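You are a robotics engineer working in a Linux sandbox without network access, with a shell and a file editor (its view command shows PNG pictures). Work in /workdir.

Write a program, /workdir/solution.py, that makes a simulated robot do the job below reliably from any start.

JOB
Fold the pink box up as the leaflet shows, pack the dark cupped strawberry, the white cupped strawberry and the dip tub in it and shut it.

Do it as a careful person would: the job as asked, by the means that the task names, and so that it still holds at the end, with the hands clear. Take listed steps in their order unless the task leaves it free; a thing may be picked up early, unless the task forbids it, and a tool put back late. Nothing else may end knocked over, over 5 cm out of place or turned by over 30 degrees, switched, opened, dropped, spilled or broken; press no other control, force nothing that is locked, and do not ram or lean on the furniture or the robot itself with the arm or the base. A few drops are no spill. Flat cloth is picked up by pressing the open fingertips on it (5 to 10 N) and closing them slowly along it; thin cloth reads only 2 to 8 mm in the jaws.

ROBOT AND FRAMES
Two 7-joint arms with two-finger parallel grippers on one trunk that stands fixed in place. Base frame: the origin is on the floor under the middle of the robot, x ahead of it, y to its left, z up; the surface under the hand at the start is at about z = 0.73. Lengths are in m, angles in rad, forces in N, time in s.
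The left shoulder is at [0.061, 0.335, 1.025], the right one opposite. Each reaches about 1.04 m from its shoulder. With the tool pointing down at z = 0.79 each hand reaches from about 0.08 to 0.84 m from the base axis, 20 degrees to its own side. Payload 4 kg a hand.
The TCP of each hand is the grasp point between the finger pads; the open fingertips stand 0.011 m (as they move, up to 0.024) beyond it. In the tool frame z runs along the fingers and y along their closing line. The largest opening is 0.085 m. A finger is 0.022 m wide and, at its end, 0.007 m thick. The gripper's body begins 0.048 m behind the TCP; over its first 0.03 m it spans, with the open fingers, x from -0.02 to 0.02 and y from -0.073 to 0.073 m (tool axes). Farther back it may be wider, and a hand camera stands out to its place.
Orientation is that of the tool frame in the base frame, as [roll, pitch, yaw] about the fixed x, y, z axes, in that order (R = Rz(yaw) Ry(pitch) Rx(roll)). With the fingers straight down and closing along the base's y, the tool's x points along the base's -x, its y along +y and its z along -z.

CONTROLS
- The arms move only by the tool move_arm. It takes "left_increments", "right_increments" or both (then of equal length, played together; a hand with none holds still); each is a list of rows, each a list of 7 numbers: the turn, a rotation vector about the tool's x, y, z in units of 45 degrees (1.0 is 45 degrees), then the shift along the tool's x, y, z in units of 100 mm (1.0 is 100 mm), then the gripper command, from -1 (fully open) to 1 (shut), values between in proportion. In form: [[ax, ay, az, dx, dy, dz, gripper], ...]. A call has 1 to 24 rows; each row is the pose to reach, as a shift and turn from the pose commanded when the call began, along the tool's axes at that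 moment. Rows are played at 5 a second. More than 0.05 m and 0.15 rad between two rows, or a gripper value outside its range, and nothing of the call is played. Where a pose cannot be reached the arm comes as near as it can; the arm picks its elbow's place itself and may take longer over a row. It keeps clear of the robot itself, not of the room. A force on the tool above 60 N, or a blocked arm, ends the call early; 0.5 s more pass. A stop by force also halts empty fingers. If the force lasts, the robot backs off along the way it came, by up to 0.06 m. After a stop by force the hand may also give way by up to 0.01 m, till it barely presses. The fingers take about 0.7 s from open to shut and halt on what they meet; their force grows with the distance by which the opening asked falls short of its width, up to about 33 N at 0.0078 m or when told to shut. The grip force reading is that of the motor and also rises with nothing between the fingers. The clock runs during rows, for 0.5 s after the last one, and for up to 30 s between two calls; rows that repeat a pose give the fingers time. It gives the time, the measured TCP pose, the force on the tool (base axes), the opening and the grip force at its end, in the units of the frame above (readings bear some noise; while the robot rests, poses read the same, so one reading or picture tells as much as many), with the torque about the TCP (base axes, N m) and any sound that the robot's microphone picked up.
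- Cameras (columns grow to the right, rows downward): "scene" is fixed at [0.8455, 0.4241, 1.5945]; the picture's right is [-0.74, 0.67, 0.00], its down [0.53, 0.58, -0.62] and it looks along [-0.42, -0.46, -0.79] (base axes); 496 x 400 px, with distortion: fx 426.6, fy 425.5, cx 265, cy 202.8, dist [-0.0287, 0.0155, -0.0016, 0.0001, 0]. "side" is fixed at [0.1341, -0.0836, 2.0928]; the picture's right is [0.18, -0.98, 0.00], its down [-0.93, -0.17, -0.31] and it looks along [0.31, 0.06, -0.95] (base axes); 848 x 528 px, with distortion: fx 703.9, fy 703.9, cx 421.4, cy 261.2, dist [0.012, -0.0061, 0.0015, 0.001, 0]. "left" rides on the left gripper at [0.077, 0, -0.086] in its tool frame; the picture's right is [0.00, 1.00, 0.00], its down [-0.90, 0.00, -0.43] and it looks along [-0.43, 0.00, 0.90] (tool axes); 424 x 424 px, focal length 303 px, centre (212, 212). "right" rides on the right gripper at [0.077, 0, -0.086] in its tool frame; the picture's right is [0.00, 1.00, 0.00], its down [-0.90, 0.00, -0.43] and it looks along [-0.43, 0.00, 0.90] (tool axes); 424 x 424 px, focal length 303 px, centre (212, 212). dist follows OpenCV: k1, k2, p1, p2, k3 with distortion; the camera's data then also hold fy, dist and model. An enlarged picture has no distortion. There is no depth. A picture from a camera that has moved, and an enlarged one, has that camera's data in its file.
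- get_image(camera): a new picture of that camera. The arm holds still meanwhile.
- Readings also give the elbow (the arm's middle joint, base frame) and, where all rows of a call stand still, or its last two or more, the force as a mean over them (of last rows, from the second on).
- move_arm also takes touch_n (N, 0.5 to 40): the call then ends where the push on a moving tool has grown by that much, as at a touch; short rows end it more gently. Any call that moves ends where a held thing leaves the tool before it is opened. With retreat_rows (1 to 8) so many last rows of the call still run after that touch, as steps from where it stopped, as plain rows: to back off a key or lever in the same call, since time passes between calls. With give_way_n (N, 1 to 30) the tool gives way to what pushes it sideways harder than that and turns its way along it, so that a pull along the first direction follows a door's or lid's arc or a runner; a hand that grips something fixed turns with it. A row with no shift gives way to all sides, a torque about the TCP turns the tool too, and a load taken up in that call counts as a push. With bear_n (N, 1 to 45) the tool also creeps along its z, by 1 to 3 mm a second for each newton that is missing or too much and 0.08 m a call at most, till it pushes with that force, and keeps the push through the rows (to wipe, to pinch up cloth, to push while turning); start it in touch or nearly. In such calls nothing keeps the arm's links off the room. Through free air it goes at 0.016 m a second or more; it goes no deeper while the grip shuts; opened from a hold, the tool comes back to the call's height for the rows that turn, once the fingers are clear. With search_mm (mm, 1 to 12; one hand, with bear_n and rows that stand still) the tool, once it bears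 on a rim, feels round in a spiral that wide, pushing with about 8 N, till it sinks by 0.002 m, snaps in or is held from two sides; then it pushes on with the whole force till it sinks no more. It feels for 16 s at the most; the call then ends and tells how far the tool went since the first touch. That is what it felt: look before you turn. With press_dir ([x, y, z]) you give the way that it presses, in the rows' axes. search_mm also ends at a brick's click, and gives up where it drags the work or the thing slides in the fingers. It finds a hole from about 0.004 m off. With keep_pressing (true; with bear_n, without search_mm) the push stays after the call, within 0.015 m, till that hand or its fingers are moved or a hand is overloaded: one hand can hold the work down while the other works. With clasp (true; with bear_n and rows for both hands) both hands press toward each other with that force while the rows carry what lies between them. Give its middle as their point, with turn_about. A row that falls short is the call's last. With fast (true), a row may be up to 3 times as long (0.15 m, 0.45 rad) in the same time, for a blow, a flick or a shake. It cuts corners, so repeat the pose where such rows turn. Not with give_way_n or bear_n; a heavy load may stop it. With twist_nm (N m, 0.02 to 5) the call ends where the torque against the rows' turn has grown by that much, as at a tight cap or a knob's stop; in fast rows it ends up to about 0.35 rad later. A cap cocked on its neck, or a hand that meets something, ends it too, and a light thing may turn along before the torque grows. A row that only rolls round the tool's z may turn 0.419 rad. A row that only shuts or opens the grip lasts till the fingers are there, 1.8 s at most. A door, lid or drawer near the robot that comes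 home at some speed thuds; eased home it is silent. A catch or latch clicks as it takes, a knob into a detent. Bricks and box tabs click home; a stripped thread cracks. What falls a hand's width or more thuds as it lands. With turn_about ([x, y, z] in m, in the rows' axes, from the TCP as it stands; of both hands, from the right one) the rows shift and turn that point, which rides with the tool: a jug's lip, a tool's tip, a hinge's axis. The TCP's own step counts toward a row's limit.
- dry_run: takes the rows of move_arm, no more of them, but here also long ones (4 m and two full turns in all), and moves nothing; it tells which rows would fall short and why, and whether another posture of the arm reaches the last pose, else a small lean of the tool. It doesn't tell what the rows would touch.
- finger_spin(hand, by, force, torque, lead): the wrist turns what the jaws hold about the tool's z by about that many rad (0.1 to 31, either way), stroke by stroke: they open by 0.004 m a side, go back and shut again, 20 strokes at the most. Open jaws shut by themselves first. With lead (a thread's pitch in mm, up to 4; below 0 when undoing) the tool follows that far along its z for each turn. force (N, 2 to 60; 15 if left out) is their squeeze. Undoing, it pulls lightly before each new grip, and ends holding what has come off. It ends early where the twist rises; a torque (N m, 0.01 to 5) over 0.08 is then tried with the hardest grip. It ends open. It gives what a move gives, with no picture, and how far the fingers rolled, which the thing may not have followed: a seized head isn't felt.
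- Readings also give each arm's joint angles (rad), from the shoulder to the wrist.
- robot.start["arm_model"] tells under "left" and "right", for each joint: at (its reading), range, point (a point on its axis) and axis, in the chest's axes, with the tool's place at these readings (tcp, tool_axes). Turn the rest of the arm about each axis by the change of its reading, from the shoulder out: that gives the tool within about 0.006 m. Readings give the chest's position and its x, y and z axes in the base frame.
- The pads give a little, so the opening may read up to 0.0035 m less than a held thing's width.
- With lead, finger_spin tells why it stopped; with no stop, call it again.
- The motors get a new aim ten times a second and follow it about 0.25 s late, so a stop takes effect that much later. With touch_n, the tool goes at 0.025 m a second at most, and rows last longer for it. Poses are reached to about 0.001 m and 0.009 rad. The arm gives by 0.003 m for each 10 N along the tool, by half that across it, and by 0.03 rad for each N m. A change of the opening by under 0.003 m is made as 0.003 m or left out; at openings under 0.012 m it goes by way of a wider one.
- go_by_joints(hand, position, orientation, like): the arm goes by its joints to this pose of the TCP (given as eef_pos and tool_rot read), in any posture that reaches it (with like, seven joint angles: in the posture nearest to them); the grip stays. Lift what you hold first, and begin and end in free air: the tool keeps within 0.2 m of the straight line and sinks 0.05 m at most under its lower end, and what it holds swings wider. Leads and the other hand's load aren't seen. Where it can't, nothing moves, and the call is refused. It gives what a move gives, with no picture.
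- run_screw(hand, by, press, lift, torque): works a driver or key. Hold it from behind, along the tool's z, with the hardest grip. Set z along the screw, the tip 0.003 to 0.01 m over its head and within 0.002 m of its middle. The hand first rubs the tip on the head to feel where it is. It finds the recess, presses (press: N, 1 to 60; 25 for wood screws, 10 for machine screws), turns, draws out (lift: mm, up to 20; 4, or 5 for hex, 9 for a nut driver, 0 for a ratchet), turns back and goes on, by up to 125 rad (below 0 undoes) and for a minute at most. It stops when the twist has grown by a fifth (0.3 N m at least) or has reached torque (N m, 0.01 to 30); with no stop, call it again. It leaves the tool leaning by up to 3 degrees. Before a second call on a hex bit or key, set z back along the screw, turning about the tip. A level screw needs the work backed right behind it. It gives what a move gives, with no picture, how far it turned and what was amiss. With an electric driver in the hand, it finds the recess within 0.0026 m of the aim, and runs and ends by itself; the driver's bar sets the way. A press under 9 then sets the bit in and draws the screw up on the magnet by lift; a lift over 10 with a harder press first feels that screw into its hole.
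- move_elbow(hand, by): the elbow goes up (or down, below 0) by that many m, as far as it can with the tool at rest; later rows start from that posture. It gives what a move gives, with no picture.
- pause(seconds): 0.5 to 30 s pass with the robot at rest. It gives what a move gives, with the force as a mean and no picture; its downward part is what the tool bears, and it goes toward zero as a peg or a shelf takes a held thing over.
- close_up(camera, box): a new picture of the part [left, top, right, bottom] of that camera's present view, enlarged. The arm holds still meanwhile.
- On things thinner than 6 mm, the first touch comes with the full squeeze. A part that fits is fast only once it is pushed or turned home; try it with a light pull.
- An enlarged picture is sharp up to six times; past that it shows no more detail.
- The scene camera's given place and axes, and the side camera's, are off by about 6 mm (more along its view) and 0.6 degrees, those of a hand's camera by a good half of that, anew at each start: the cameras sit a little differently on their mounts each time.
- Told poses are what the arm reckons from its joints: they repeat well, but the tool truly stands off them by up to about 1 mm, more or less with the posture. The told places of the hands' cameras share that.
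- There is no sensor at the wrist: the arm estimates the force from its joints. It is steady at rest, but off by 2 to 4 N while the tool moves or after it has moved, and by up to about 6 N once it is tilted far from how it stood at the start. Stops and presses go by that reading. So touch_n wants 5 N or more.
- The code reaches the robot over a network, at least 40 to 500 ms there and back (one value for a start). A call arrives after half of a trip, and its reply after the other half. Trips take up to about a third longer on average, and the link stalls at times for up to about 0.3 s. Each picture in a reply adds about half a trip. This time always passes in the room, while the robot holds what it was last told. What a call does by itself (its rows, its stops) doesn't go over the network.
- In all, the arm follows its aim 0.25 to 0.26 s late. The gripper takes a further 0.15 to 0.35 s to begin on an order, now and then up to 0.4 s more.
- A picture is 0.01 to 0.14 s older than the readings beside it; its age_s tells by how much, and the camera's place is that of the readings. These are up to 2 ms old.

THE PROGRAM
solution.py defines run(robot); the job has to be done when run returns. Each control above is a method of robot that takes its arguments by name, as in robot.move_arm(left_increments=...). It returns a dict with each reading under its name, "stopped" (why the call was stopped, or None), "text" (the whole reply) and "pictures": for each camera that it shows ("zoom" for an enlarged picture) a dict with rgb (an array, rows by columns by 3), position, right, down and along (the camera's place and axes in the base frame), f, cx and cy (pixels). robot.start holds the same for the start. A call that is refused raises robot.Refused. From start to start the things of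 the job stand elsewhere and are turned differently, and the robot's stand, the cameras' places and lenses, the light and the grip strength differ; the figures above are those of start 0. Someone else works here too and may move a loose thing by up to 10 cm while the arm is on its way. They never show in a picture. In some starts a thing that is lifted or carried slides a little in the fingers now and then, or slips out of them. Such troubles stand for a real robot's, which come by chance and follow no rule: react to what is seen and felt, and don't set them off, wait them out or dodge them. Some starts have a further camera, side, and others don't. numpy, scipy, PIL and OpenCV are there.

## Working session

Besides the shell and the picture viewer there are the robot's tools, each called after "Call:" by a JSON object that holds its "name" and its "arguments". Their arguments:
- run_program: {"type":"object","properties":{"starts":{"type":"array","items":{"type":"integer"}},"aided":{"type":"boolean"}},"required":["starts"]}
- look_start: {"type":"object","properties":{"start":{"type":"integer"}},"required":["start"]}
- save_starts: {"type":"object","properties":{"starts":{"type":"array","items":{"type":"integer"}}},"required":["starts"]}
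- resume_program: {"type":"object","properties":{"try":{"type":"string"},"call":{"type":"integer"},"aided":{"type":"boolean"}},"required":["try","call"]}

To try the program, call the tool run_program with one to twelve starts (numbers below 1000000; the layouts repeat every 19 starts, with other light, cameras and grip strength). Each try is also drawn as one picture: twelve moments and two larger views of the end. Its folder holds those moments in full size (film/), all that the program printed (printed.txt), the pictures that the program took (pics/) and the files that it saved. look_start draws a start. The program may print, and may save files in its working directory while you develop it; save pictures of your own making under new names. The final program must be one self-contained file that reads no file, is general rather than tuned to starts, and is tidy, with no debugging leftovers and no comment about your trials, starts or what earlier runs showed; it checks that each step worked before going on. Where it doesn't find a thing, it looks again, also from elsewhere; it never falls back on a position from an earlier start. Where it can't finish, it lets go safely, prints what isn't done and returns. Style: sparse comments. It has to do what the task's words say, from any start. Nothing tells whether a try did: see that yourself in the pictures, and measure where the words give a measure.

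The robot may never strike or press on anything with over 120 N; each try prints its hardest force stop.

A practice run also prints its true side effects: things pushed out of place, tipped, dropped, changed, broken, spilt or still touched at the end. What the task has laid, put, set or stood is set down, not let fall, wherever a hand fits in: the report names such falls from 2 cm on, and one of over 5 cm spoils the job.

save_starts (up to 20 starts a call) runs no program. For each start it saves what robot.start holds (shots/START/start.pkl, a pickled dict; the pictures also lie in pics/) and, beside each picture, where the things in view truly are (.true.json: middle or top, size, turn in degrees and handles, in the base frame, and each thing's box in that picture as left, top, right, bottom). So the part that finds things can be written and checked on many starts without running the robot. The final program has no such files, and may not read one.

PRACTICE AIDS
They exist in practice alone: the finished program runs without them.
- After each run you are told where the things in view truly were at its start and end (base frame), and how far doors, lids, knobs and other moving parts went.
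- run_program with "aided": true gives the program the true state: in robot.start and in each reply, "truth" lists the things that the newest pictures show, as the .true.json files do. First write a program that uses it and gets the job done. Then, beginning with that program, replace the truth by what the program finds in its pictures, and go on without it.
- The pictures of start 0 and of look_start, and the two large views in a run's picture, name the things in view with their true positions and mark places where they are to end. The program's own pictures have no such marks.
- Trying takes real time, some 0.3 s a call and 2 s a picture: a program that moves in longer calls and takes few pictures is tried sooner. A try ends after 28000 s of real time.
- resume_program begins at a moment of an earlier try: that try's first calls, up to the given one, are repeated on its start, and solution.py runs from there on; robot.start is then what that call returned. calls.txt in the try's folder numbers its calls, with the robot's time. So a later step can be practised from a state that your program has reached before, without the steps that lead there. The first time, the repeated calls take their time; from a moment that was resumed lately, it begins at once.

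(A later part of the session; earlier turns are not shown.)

```bash
cd /workdir && ls && ls dev && wc -l dev/*.py
```

```text
__pycache__
dev
pics
runs
shots
solution.py
start0
view
b.sh
core.py
dbg.py
fold.py
lib0.py
mont.py
off.py
see.py
vis.py
x.py
x_full_aided.py
  163 dev/core.py
   66 dev/dbg.py
  229 dev/fold.py
   87 dev/lib0.py
   13 dev/mont.py
   19 dev/off.py
  149 dev/see.py
   15 dev/vis.py
   29 dev/x.py
   66 dev/x_full_aided.py
  836 total
```

```bash
cd /workdir && cat dev/core.py
```

```text
import numpy as np
import cv2
from scipy.optimize import least_squares
from scipy.spatial.transform import Rotation

TABLE = 0.730
HANDS = ('left', 'right')
SHOULDER = {'left': np.array([0.061, 0.335, 1.025]), 'right': np.array([0.061, -0.335, 1.025])}
DOWN = np.diag([-1.0, 1.0, -1.0])


def vec(*a):
    return np.array(a, float)


def turn(x=0.0, y=0.0, z=0.0):
    return Rotation.from_rotvec([x, y, z], degrees=True).as_matrix()


def sind(a):
    return np.sin(np.radians(a))


def cosd(a):
    return np.cos(np.radians(a))


def reach(w):
    """How far the fingertips stand beyond the TCP at opening w (mm)."""
    return np.sqrt(57.15 ** 2 - (w / 2 - 5.3) ** 2) - 32.9


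def bearing(d):
    return np.degrees(np.arctan2(d[1], d[0]))


def heading(R, near):
    """Where the hand's camera stands about the upright, as the angle that lies nearest to near."""
    return (bearing((R[0, 0] - R[1, 1], R[1, 0] + R[0, 1])) - near + 180) % 360 - 180 + near


class Frame:
    """A place on the table; local coordinates are in mm, angles in degrees."""

    def __init__(self, x, y, yaw):
        self.x, self.y, self.yaw = x, y, yaw
        self.o, self.R = vec(x, y, TABLE), turn(z=yaw)

    def world(self, p):
        return self.o + np.asarray(p, float) @ self.R.T / 1000

    def local(self, p):
        return (np.asarray(p, float) - self.o) @ self.R * 1000

    def pose(self, tip, head, lean=(0, 0), w=0.0, off=(0, 0)):
        """Tool pose with its camera toward head and its body leaning along lean. The point
        that lies off from the middle of the fingertips (local axes, upright) comes to tip."""
        tilt = self.R @ turn(-lean[1], lean[0])
        p = self.world(tip) - tilt @ vec(off[0], off[1], -reach(w)) / 1000
        return p, tilt @ turn(z=head - 180) @ DOWN, w


def in_reach(h, pose):
    """The pose, leaned about its fingertips toward the shoulder as far as the arm's length asks."""
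    p, R, w = pose
    tip = p + R[:, 2] * reach(w) / 1000
    for _ in range(25):
        arm = p - R[:, 2] * 0.31 - SHOULDER[h]
        if np.linalg.norm(arm) < 0.705:
            break
        R = turn(*vec(arm[1], -arm[0], 0) / np.hypot(*arm[:2])) @ R
        p = tip - R[:, 2] * reach(w) / 1000
    return p, R, w


class Arms:
    def __init__(self, robot):
        self.robot, self.last, self.pressing = robot, robot.start, {}
        self.aim = {h: (*self.pose(h), self.opening(h)) for h in HANDS}

    def pose(self, h):
        return (np.array(self.last[h + '_eef_pos']),
                Rotation.from_euler('xyz', self.last[h + '_tool_rot']).as_matrix())

    def opening(self, h):
        return self.last[h + '_opening'] * 1000

    def force(self, h):
        return np.array(self.last[h + '_contact_force'])

    def rows(self, h, way, step, spin):
        p, R, w = self.aim[h]
        out = []
        for p1, R1, w1 in way:
            rv = Rotation.from_matrix(R.T @ R1).as_rotvec()
            n = int(np.ceil(max(np.linalg.norm(p1 - p) * 1000 / step, np.linalg.norm(rv) / spin, 1) - 1e-6))
            out += [(p + (p1 - p) * t, R @ Rotation.from_rotvec(rv * t).as_matrix(), w + (w1 - w) * t)
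                    for t in np.arange(1, n + 1) / n]
            p, R, w = p1, R1, w1
        return out

    def move(self, step=30, spin=0.145, **args):
        """Takes each named hand through its list of poses; False if the move was stopped."""
        ways = {h: self.rows(h, args.pop(h), step, spin) for h in HANDS if h in args}
        n = max(map(len, ways.values()))
        for i in range(0, n, 24):
            part = {h: (way + way[-1:] * n)[i:min(i + 24, n)] for h, way in ways.items()}
            for h, way in part.items():
                p0, R0, _ = self.aim[h]
                args[h + '_increments'] = [
                    np.r_[Rotation.from_matrix(R0.T @ R).as_rotvec(degrees=True) / 45, R0.T @ (p - p0) * 10,
                          np.clip(1 - 2 * w / 85, -1, 1)].tolist() for p, R, w in way]
            self.last = self.robot.move_arm(**args)
            self.note()
            short = 'out of reach' in self.last['text']
            self.aim.update({h: way[-1] for h, way in part.items()})
            if self.last['stopped'] or short:
                pressing = {h: [self.aim[h]] * 2 for h in self.pressing if h not in ways}
                self.aim = {h: (*self.pose(h), self.aim[h][2]) for h in HANDS}
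                if pressing:
                    self.move(step=10, **pressing)
                return False
        return True

    def wait(self, seconds):
        self.last = self.robot.pause(seconds=seconds)

    def note(self):
        pass

    def wrist(self, pose):
        return pose[0] - pose[1][:, 2] * 0.31

    def swivel(self, h):
        """How far the elbow has swung from the top of its circle (degrees)."""
        arm = self.wrist(self.pose(h)) - SHOULDER[h]
        side = np.cross((0, 0, 1), arm)
        up = np.cross(arm, side)
        elbow = np.array(self.last[h + '_elbow']) - SHOULDER[h]
        return np.degrees(np.arctan2(elbow @ side / np.linalg.norm(side), elbow @ up / np.linalg.norm(up)))

    def route(self, h, goal, height):
        """Poses that lead up to a height, across (turning the way the wrist allows) and down to goal."""
        p0, R0, w0 = self.aim[h]
        p1, R1, w1 = goal
        roll = np.degrees(self.last[h + '_joint angles'][6]) * (1 if h == 'right' else -1)
        h0 = heading(R0, bearing(self.wrist(self.aim[h]) - self.last[h + '_elbow']) + roll)
        h1 = heading(R1, bearing(self.wrist(goal) - SHOULDER[h]))
        tilt0, tilt1 = (Rotation.from_matrix(R @ DOWN.T @ turn(z=180 - a)).as_rotvec() for R, a in ((R0, h0), (R1, h1)))
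        a, b = (vec(p[0], p[1], max(p[2], TABLE + height / 1000)) for p in (p0, p1))
        n = int(max(abs(h1 - h0) / 8, np.linalg.norm(b - a) / 0.045, np.linalg.norm(tilt1 - tilt0) / 0.1)) + 1
        way = [(a, R0, w0)] if a[2] > p0[2] + 0.002 else []
        for t in np.arange(1, n + 1) / n:
            R = Rotation.from_rotvec(tilt0 + (tilt1 - tilt0) * t).as_matrix() @ turn(z=h0 + (h1 - h0) * t - 180) @ DOWN
            way.append((a + (b - a) * t, R, w1))
        return [in_reach(h, pose) for pose in way + [goal, goal]]

    def go(self, height=110, **goals):
        done = self.move(step=48, **{h: self.route(h, g, height) for h, g in goals.items()})
        for h in goals:
            if np.linalg.norm(self.pose(h)[0] - self.aim[h][0]) > 0.0018:
                print('trim', h, (self.pose(h)[0] - self.aim[h][0]) * 1000)
        return done
```

```bash
cd /workdir && cat dev/see.py
```

```text
def band(v0, v1, half0, half1=None):
    half1 = half1 or half0
    return [(-half0, v0), (half0, v0), (half1, v1), (-half1, v1)]


# The blank as it lies flat: name -> (parent, a point on the crease, direction away from it, outline).
PANELS = {
    'base': (None, (0, 0), (0, 1), band(-76.5, 76.5, 91.5)),
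    'front': ('base', (0, -76.5), (0, -1), band(-76.5, -125.7, 93)),
    'rim': ('front', (0, -125.7), (0, -1), band(-125.7, -132.4, 89.5)),
    'inner': ('rim', (0, -132.4), (0, -1), band(-132.4, -180.5, 89, 86)),
    'back': ('base', (0, 76.5), (0, 1), band(76.5, 125.8, 91.5)),
    'lid': ('back', (0, 125.8), (0, 1), band(125.8, 269, 87)),
    'flap': ('lid', (0, 269), (0, 1), band(269, 309, 81.5, 70.5)),
}
SIDES = {-1: 'left', 1: 'right'}
for su, name in SIDES.items():
    PANELS[name + ' side'] = ('base', (su * 91.5, 0), (su, 0), (band(-73.2, 73.2, 24.65) + vec(116.15, 0)) * (su, 1))
    for sv, end, ear in ((-1, 133.2, ' front ear'), (1, 129.7, ' back ear')):
        outline = vec((94.5, 73.2), (139.3, 73.2), (139.3, end - 19), (129.3, end), (94.5, end))
        PANELS[name + ear] = (name + ' side', (0, sv * 73.2), (0, sv), outline * (su, sv))
    outline = vec((87, 131), (95, 133), (102, 137), (110, 145), (118, 156), (128.5, 176), (128.5, 246), (87, 261))
    PANELS[name + ' wing'] = ('lid', (su * 87, 0), (su, 0), outline * (su, 1))


def faces(angles, eye):
    """Outlines (box frame) of the panels' faces that an eye sees, with the creases at these angles."""
    placed, outlines = {None: (np.eye(3), vec(0, 0, 1.5))}, []
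    for name, (parent, crease, out, outline) in PANELS.items():
        R, t = placed[parent]
        if angles.get(name):
            fold = turn(out[1] * angles[name], -out[0] * angles[name])
            R, t = R @ fold, t + R @ (np.eye(3) - fold)[:, :2] @ crease
        placed[name] = R, t
        points = np.asarray(outline) @ R[:, :2].T + t
        outlines.append(points + 1.5 * R[:, 2] * np.sign((eye - points[0]) @ R[:, 2]))
    return outlines


class View:
    """A picture, with the error of its camera's mount (mm, degrees; camera axes)."""

    def __init__(self, picture, mount=None):
        self.picture, self.mount = picture, np.zeros(6) if mount is None else mount
        self.eye = np.array(picture['position'])
        self.axes = np.array([picture[k] for k in ('right', 'down', 'along')])
        rgb = np.asarray(picture['rgb'], np.float32)
        self.red, self.light = rgb[..., 0] - rgb[..., 1], np.log(rgb.mean(2) + 8)
        r, g, b = np.moveaxis(np.log(cv2.GaussianBlur(rgb, (0, 0), 1.3) + 8), 2, 0)
        magenta, lit = (r + b) / 2 - g, g > np.log(45)
        magenta -= np.percentile(cv2.blur(magenta, (7, 7))[lit], 2)
        # 1 on the pink card, -1 on the table, 0 on what may hide either.
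        self.card = np.float32((magenta > 0.2) & (r > np.log(55))) - ((magenta < 0.06) & lit)

    def project(self, points):
        c = self.picture
        q = (points - self.eye) @ self.axes.T @ turn(*self.mount[3:]).T + self.mount[:3] / 1000
        x, y = np.moveaxis(q[..., :2] / np.maximum(q[..., 2:], 0.02), -1, 0)
        if c.get('dist') is not None:
            r2 = np.minimum(x * x + y * y, 1)
            x, y = vec(x, y) * (1 + r2 * (c['dist'][0] + r2 * c['dist'][1]))
        return np.stack([c['f'] * x + c['cx'], c.get('fy', c['f']) * y + c['cy']], -1) - 0.5

    def read(self, image, pixels, outside=0.0):
        grid = np.float32(pixels).reshape(len(pixels), -1, 2)
        return cv2.remap(image, grid, None, cv2.INTER_LINEAR, borderValue=outside).reshape(pixels.shape[:-1])

    def cover(self, box, angles):
        mask = np.zeros(self.card.shape, np.uint8)
        for outline in faces(angles, box.local(self.eye)):
            cv2.fillConvexPoly(mask, np.int32(self.project(box.world(outline)) * 16), 1, shift=4)
        return np.float32(cv2.morphologyEx(mask, cv2.MORPH_CLOSE, np.ones((5, 5))))

    def agreement(self, box, angles):
        return (self.cover(box, angles) * self.card).sum()

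    def edges(self, box, angles, span):
        """Pairs points on the model's silhouette with the card's edge within span pixels."""
        outlines = faces(angles, box.local(self.eye))
        corners = np.concatenate(outlines)
        first = np.cumsum([0] + [len(o) for o in outlines])
        ends = np.concatenate([np.roll(np.arange(a, b), -1) for a, b in zip(first, first[1:])])
        mix = []
        for i, j in enumerate(ends):
            n = int(np.linalg.norm(corners[j] - corners[i]) / 7)
            mix += [np.bincount((i, j), (1 - t, t), len(corners)) for t in (np.arange(n) + 0.5) / max(n, 1)]
        mix = np.array(mix)
        at = self.project(box.world(mix @ corners))
        start = np.argmax((mix > 0) & (mix[:, ends] > 0), 1)
        along = self.project(box.world(corners[ends[start]])) - self.project(box.world(corners[start]))
        along /= np.linalg.norm(along, axis=1, keepdims=True) + 1e-9
        cover = self.cover(box, angles)
        normal = along[:, ::-1] * (1, -1)
        side = self.read(cover, at - 2.5 * normal, np.nan) - self.read(cover, at + 2.5 * normal, np.nan)
        keep = np.abs(side) > 0.9
        mix, at, along, normal = mix[keep], at[keep], along[keep], normal[keep] * np.sign(side[keep, None])
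        if not keep.any():
            return mix, at, normal, 0
        steps = np.arange(-span - 1, span + 1.1, 0.5)
        line = at[:, None] + steps[:, None] * normal[:, None]
        red = np.mean([self.read(self.red, line + k * along[:, None], np.nan) for k in range(-2, 3)], 0)
        drop = np.nan_to_num(red[:, :-4] - red[:, 4:])
        peak = np.argmax(drop, 1)
        weight = np.maximum(drop - drop.max(1, keepdims=True) / 2, 0) * (abs(np.arange(drop.shape[1]) - peak[:, None]) <= 3)
        found = at + normal * (weight @ steps[2:-2] / (weight.sum(1) + 1e-9))[:, None]
        good = (drop.max(1) > 8) & (self.read(self.card, found - 3 * normal) > 0.5) & (self.read(self.card, found + 3 * normal) < 0.5)
        return mix[good], found[good], normal[good], len(at)


def fit(views, box, angles, free=(), mounts=(), spans=(12, 6, 3)):
    """Fits the box's place, the free creases and the listed mounts to the card's edges.
    Gives place, angles and the share of the silhouette that was found where it belongs."""
    def unpack(x):
        for i, mount in enumerate(mounts):
            mount[:] = x[3 + len(free) + 6 * i:][:6]
        return (Frame(box.x + x[0] / 1000, box.y + x[1] / 1000, box.yaw + x[2]),
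                {**angles, **{name: angles.get(name, 0) + a for name, a in zip(free, x[3:])}})

    def misses(x):
        frame, now = unpack(x)
        gaps = [((view.project(frame.world(mix @ np.concatenate(faces(now, frame.local(view.eye))))) - found) * normal).sum(1)
                for view, (mix, found, normal, _) in zip(views, pairs)]
        return np.concatenate(gaps + [x / spread])

    spread = np.r_[30, 30, 10, [10] * len(free), [4, 4, 4, 0.4, 0.4, 0.4] * len(mounts)]
    x = np.concatenate([np.zeros(3 + len(free)), *mounts])
    for span in spans:
        pairs = [view.edges(*unpack(x), span) for view in views]
        x = least_squares(misses, x, loss='cauchy', f_scale=span / 4, x_scale=spread, max_nfev=12).x
    hits = np.split(np.abs(misses(x)) < 1.5, np.cumsum([len(p[0]) for p in pairs]))
    return (*unpack(x), min(hit.sum() / max(p[3], 40) for hit, p in zip(hits, pairs)))


def search(views, around, angles, far, yaws):
    """The place within far mm and these turns where the model covers most card and least table."""
    points, chance = [], np.random.default_rng(0)
    for o in faces(angles, vec(0, 0, 1000)):
        for b, c in zip(o[1:], o[2:]):
            count = round(np.linalg.norm(np.cross(b - o[0], c - o[0])) / 400)
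            points += list(chance.dirichlet((1, 1, 1), count) @ (o[0], b, c))
    for shifts, turns in ((np.arange(-far, far + 1, 14.0), yaws), (np.arange(-12, 13, 3.0), np.arange(-6, 7, 2))):
        grid = np.stack(np.meshgrid(shifts, shifts, [0]), -1).reshape(-1, 1, 3) / 1000
        frames = [Frame(around.x, around.y, around.yaw + a) for a in turns]
        score = np.array([sum(v.read(v.card, v.project(f.world(points) + grid)).sum(1) for v in views) for f in frames])
        i, j = np.unravel_index(np.argmax(score), score.shape)
        around = Frame(*(around.o + grid[j, 0])[:2], frames[i].yaw)
    return around
```

```bash
cd /workdir && cat dev/fold.py
```

```text
def hold(arms, box, h, at, head, lean, z=3.0, press=27.0, brace=(0, 0)):
    """Presses the shut fingertips on the card, with a sideways force of brace (N) on it."""
    z += 9 * sind(np.hypot(*lean))
    tip = vec(at[0], at[1], z)
    arms.go(**{h: box.pose(tip + (0, 0, 12), head, lean)})
    back = box.local(SHOULDER[h])[:2] - tip[:2]
    shift = vec(*back / np.linalg.norm(back) * 0.2 * press, -press)
    arms.move(step=6, **{h: [box.pose(tip, head, lean), box.pose(tip + shift, head, lean)]})
    shift[:2] += np.clip(((box.R.T @ arms.force(h))[:2] + brace) * 0.5, -5, 5)
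    arms.move(**{h: [box.pose(tip + shift, head, lean)] * 2})
    arms.pressing[h] = box.pose(tip, head, lean)
    print('hold', box.R.T @ arms.force(h), tip_of(arms, box, h))


def let_go(arms, box, h):
    p, R, w = arms.pressing.pop(h)
    arms.move(step=8, **{h: [(p, R, w), (p, R, w), (p + (0, 0, 0.012), R, w)]})


def raise_panel(arms, box, h, hinge, out, length, head, angle, push=9.0):
    """Lifts a flat panel by friction on its edge, takes it anew from below and bends it to angle."""
    hinge, out = vec(*hinge), vec(*out)

    def pad(r, z, w=45.0):
        return box.pose((*(hinge + out * r), z), head, out * 4.5, w, out * w / 2)

    arms.go(**{h: pad(length + 5, 12, 75)})
    low = -1.3
    arms.move(step=4, **{h: [pad(length + 4, low + 0.6, 75), pad(length + 1, low, 75)] + [pad(length - 4, low, 75)] * 2})
    edge = (tip_of(arms, box, h)[:2] - hinge) @ out + 37.5
    print('edge', round(edge, 1), box.R.T @ arms.force(h), tip_of(arms, box, h))
    way = [pad(edge - push / 2, low, 75), pad(edge - push, low, 75)]
    for a in np.r_[0:30:3, 30:56:5]:
        r = edge - push * np.interp(a, (20, 50), (1, 0.5))
        way.append(pad(r * cosd(a), low + r * sind(a), 75))
    arms.move(**{h: way})
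    print('lifted', box.R.T @ arms.force(h), tip_of(arms, box, h))
    depth = 11
    way = [pad(length * cosd(30) + 2, length * sind(50), 70), pad(length + 3, length * sind(35), 62), pad(length + 3, 2, 55)]
    way += [pad(length * cosd(a) + 1.5 * sind(a), max(2, length * sind(a) + 1.5 - depth)) for a in range(18, 91, 8)]
    r = length - depth
    over = [pad(r * cosd(a) + 1.5 * sind(a), r * sind(a) + 1.5 - 1.5 * cosd(a)) for a in np.linspace(90, angle, int(angle - 70) // 11)[1:]]
    arms.move(step=12, **{h: way + over})
    arms.wait(5 if angle > 120 else 0.5)
    print('bent', box.R.T @ arms.force(h), tip_of(arms, box, h))
    arms.move(**{h: over[-2::-2] + [pad(10, r + 2), pad(14, length + 12)]})


def turn_ear(arms, box, h, su, sv, head, angle=158):
    """Sweeps the shut fingers round an ear's upright hinge."""
    def at(a, z=10, r=40.0):
        along, normal = vec(-su * sind(a), sv * cosd(a)), vec(su * cosd(a), sv * sind(a))
        half = 7 * abs(normal[0]) + 11 * abs(normal[1])
        tip = vec(su * 92.5, sv * 73.2) + along * r + normal * (half + 1.5)
        return in_reach(h, box.pose((*tip, z), head, normal * np.interp(a, (70, 110), (0, 12))))

    arms.go(**{h: at(-75, 60)})
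    assert arms.move(touch_n=10, **{h: [at(-75)]})
    arms.move(step=16, **{h: [at(a) for a in np.linspace(-55, angle, 18)]})
    arms.wait(3)
    arms.move(step=16, **{h: [at(a) for a in np.linspace(angle, 75, 5)[1:]] + [at(75, 62)]})


def nudge_side(arms, box, h, su, v, head):
    def at(u, z):
        return in_reach(h, box.pose((su * u, v, z), head))

    arms.go(70, **{h: at(116, 60)})
    arms.move(step=10, **{h: [at(116, 34), at(101, 34), at(96, 34), at(96, 34), at(96, 34), at(110, 36), at(112, 62)]})


def raise_front(arms, box, h, head, u=0.0):
    out, length, low = vec(0, -1), 103.5, -1.3

    def pad(r, z, tilt, w=82.0):
        return box.pose((u, -76.5 - r, z + 7 * sind(tilt) - 0.6), head, out * tilt, w, out * w / 2)

    def arc(top, overlap, tilt, push=5.0):
        way = [pad(edge + 4, low + 0.6, tilt), pad(edge + 1, low, tilt), pad(edge - push, low, tilt)]
        for a in np.r_[0:15:2, 15:top + 1:4]:
            r = edge - push * np.interp(a, (40, 85), (1, 0))
            way.append(pad(r * cosd(a), low + max(0, r * sind(a) - overlap), tilt, np.interp(a, (50, 85), (82, 45))))
        return way

    arms.go(**{h: pad(length + 4, 20, 3.5)})
    arms.move(step=5, **{h: [pad(length + 3, low + 0.6, 3.5), pad(length + 1, low, 3.5)] + [pad(length - 5, low, 3.5)] * 2})
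    edge = -76.5 - tip_of(arms, box, h)[1] + 41
    print('edge', edge, box.R.T @ arms.force(h), tip_of(arms, box, h))
    arms.move(step=8, **{h: arc(35, 0, 3.5)[2:] + [pad(edge + 4, 45, 6), pad(edge + 4, 12, 6)]})
    arms.move(step=8, **{h: arc(47, 1, 6)})
    arms.move(step=16, **{h: [pad(edge * cosd(35) + 6, 66, 8), pad(edge + 4, 35, 8), pad(edge + 4, 10, 8)]})
    way = arc(91, 10, 8)
    arms.move(step=10, **{h: way})
    arms.wait(2)
    arms.move(step=16, **{h: [pad(r, z, 8, 45) for r, z in ((30, 92), (60, 88), (90, 88))]})


def roll_front(arms, box, h, head):
    def inner(v, z, w=0.0):
        return box.pose((0, v, z), head, w=w, off=(0, w / 2))

    def outer(w, z=3.5):
        return box.pose((0, -78, z), head, w=w, off=(0, -w / 2))

    arms.move(step=16, **{h: [inner(-179, 90), inner(-179, 52)]})
    way = [inner(-85 - 103.5 * cosd(a), max(52, 103.5 * sind(a) - 19)) for a in range(35, 91, 5)]
    way += [inner(-85 + 45 * sind(a), 56 + 29 * cosd(a)) for a in range(10, 91, 10)]
    arms.move(step=16, **{h: way})
    arms.move(step=3, **{h: [inner(-40, 56, 48)]})
    arms.move(step=4, **{h: [inner(-41, 42, 48), inner(-43, 32, 44), inner(-45, 24, 40), inner(-47, 13, 38), inner(-48, 3.5, 36)]})
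    arms.move(step=1.5, **{h: [outer(28), outer(18), outer(8)]})
    arms.move(**{h: [(*outer(9)[:2], 0)]})
    arms.move(**{h: [(*outer(9)[:2], 8)]})
    arms.move(**{h: [(*outer(9)[:2], 20)]})
    arms.move(step=10, **{h: [(*outer(9, 70)[:2], 20)]})
    arms.go(70, **{h: box.pose((0, -72, 62), head)})
    arms.move(step=4, **{h: [box.pose((0, -72, 38), head)]})
    arms.move(step=8, **{h: [box.pose((0, -72, 70), head)]})


def behind_lid(box, wall, lid, lean, overlap=22):
    """Pose of the shut fingers behind the lid's far end, for these angles of its two creases."""
    slope = wall + lid
    end = vec(76.5 + 49.3 * cosd(wall) + 143.2 * cosd(slope), 1.5 + 49.3 * sind(wall) + 143.2 * sind(slope))
    m = min(lean, 90 - slope)
    tip = end + 1.5 * vec(sind(slope), -cosd(slope)) - overlap * vec(sind(m), cosd(m))
    tip[1] = max(tip[1], 4 + 22 * sind(lean))
    return box.pose((0, *tip), 90, (0, lean), off=(0, -11 if slope < 180 - lean else 11))


def raise_lid(arms, box, h):
    def grip(a, w, depth=12):
        lean = a + 11
        at = vec(76.5 + 192.5 * cosd(a), 1.5 + 192.5 * sind(a)) + depth * vec(-sind(lean), cosd(lean))
        return box.pose((0, *at), 360, (0, -lean), w)

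    def show(n):
        snap(arms.robot, n, box, 'scene', 200, (0, 100, 60)); print(box.R.T @ arms.force(h), tip_of(arms, box, h))

    arms.go(**{h: grip(0, 40, 50)})
    arms.move(step=10, **{h: [grip(0, 40)] * 2})
    arms.move(step=4, **{h: [grip(0, 0)] * 3})
    arms.move(step=12, **{h: [grip(a, 0) for a in range(3, 43, 3)]})
    arms.wait(2)
    arms.move(step=12, **{h: [grip(a, 0) for a in range(38, 21, -4)]})
    arms.move(**{h: [grip(22, 30)]})
    arms.move(step=15, **{h: [grip(22, 30, 60)]})
    arms.go(150, **{h: box.pose((0, 285, 20), 90, (0, 35), off=(0, -11))})
    arms.move(step=14, **{h: [behind_lid(box, a, 8, np.interp(a, (10, 50, 90), (35, 20, 10))) for a in range(2, 91, 4)]})
    arms.move(step=12, **{h: [behind_lid(box, 90, a, 10) for a in range(12, 37, 4)]})
    arms.wait(4)
    way = [behind_lid(box, 90 - a, 36 - a / 2, 10) for a in range(8, 49, 8)]
    arms.move(step=20, **{h: way + [box.pose((0, 250, 200), 90, (0, 10))] * 2})
    show('l4')


def on_lid(wall, lid, s, d=0.0):
    """(v, z) of the point s along the lid from its crease and d below its middle plane."""
    slope = wall + lid
    return vec(76.5 + 49.3 * cosd(wall) + s * cosd(slope) - d * sind(slope), 1.5 + 49.3 * sind(wall) + s * sind(slope) + d * cosd(slope))


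def tuck_wings(arms, box):
    """Each hand folds a wing in with its front finger and pushes the lid on with its rear one."""
    def at(wall, lid, u, w, ahead=0.0, deepest=24.0):
        poses = {}
        for h, su in (('left', 1), ('right', -1)):
            lean = (su * 14, su * 4)
            across = vec(-su * sind(20), cosd(20), 0)
            rear = turn(-lean[1], lean[0]) @ across * w
            d = min(deepest, rear[1] * sind(wall + lid) - rear[2] * cosd(wall + lid) - 1.5)
            v, z = on_lid(wall, lid, 102, d)
            corner = -across[:2] * w / 2 - vec(su * cosd(20), sind(20)) * 11
            poses[h] = box.pose((su * u, v - ahead, z), 360 + su * 20, lean, w, corner)
        return poses

    def move(poses, **args):
        return arms.move(**{h: [p[h] for p in poses] for h in HANDS}, **args)

    def show(n):
        snap(arms.robot, n, box, 'scene', 170, (0, 40, 70)); print('    ', *[x for h in HANDS for x in (box.R.T @ arms.force(h), tip_of(arms, box, h))])

    arms.go(250, **at(45, 16, 128, 80, 0, 18))
    move([at(45, 16, 82, 80, 0, 18)] * 2, step=5)
    move([at(a, np.interp(a, (45, 60, 80), (16, 20, 30)), 82, np.interp(a, (45, 60, 75), (70, 46, 31))) for a in range(50, 81, 5)], step=12)
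    move([at(83, 34, 82, 31, 1), at(86, 38, 82, 31, 3)], step=6)
    move([at(88, 42, 82, 31, 4), at(90, 46, 83, 31, 6)], step=6); show('t5')
    move([at(90, 51, 85, 31, 8), at(90, 56, 87, 31, 9)], step=6)
    move([at(90, 60, 91, 31, 9)] * 2, step=6)
    move([at(90, 54, 100, 44, 9, 12), at(90, 54, 130, 44, 9, 12)], step=6)


def shut_lid(arms, box):
    def show(n):
        snap(arms.robot, n, box, 'scene', 150, (0, 20, 60)); print('    ', *[x for h in HANDS for x in (box.R.T @ arms.force(h), tip_of(arms, box, h))])

    def top(lid, deep=0.0):
        return box.pose((0, *on_lid(90, lid, 105, deep - 1.5 - 22 * max(0, sind(lid - 70)))), 90, (0, 20), off=(0, -11))

    def front(v, z=58):
        return box.pose((0, v, z), 270, (0, -30), off=(0, 11))

    arms.go(190, left=top(50), right=front(-105))
    arms.move(step=5, left=[top(a) for a in (55, 60, 64, 68, 68)])
    arms.move(step=5, right=[front(-75), front(-61), front(-61)]); show('s2')
    arms.move(step=5, left=[top(a) for a in (72, 75, 78, 78)])
    arms.move(step=8, right=[front(-100)])
    arms.move(step=5, left=[top(a) for a in (82, 86, 90, 90)])
    arms.move(step=3, left=[top(90, 3)] * 3); show('s6')
    arms.move(step=4, left=[top(90, -6), top(90, -12)])
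    arms.move(step=15, left=[top(90, -100)])
    pass


def pack(arms, box, item, head, u, z, width):
    h = 'right'

    def at(frame, p, head, w):
        return (*frame.pose(p, head, w=44)[:2], w)

    arms.go(120, right=at(item, (0, 0, 60), head, 58))
    arms.move(step=10, right=[at(item, (0, 0, z), head, 58)] * 2)
    arms.move(right=[at(item, (0, 0, z), head, width - 4)])
    arms.go(125, right=at(box, (u, 2, z + 12), 360, width - 4))
    arms.move(step=4, right=[at(box, (u, 2, z - 1), 360, width - 4)] * 2)
    arms.move(right=[at(box, (u, 2, z - 1), 360, 56)])
    arms.move(step=15, right=[at(box, (u, 2, 90), 360, 56)])
```

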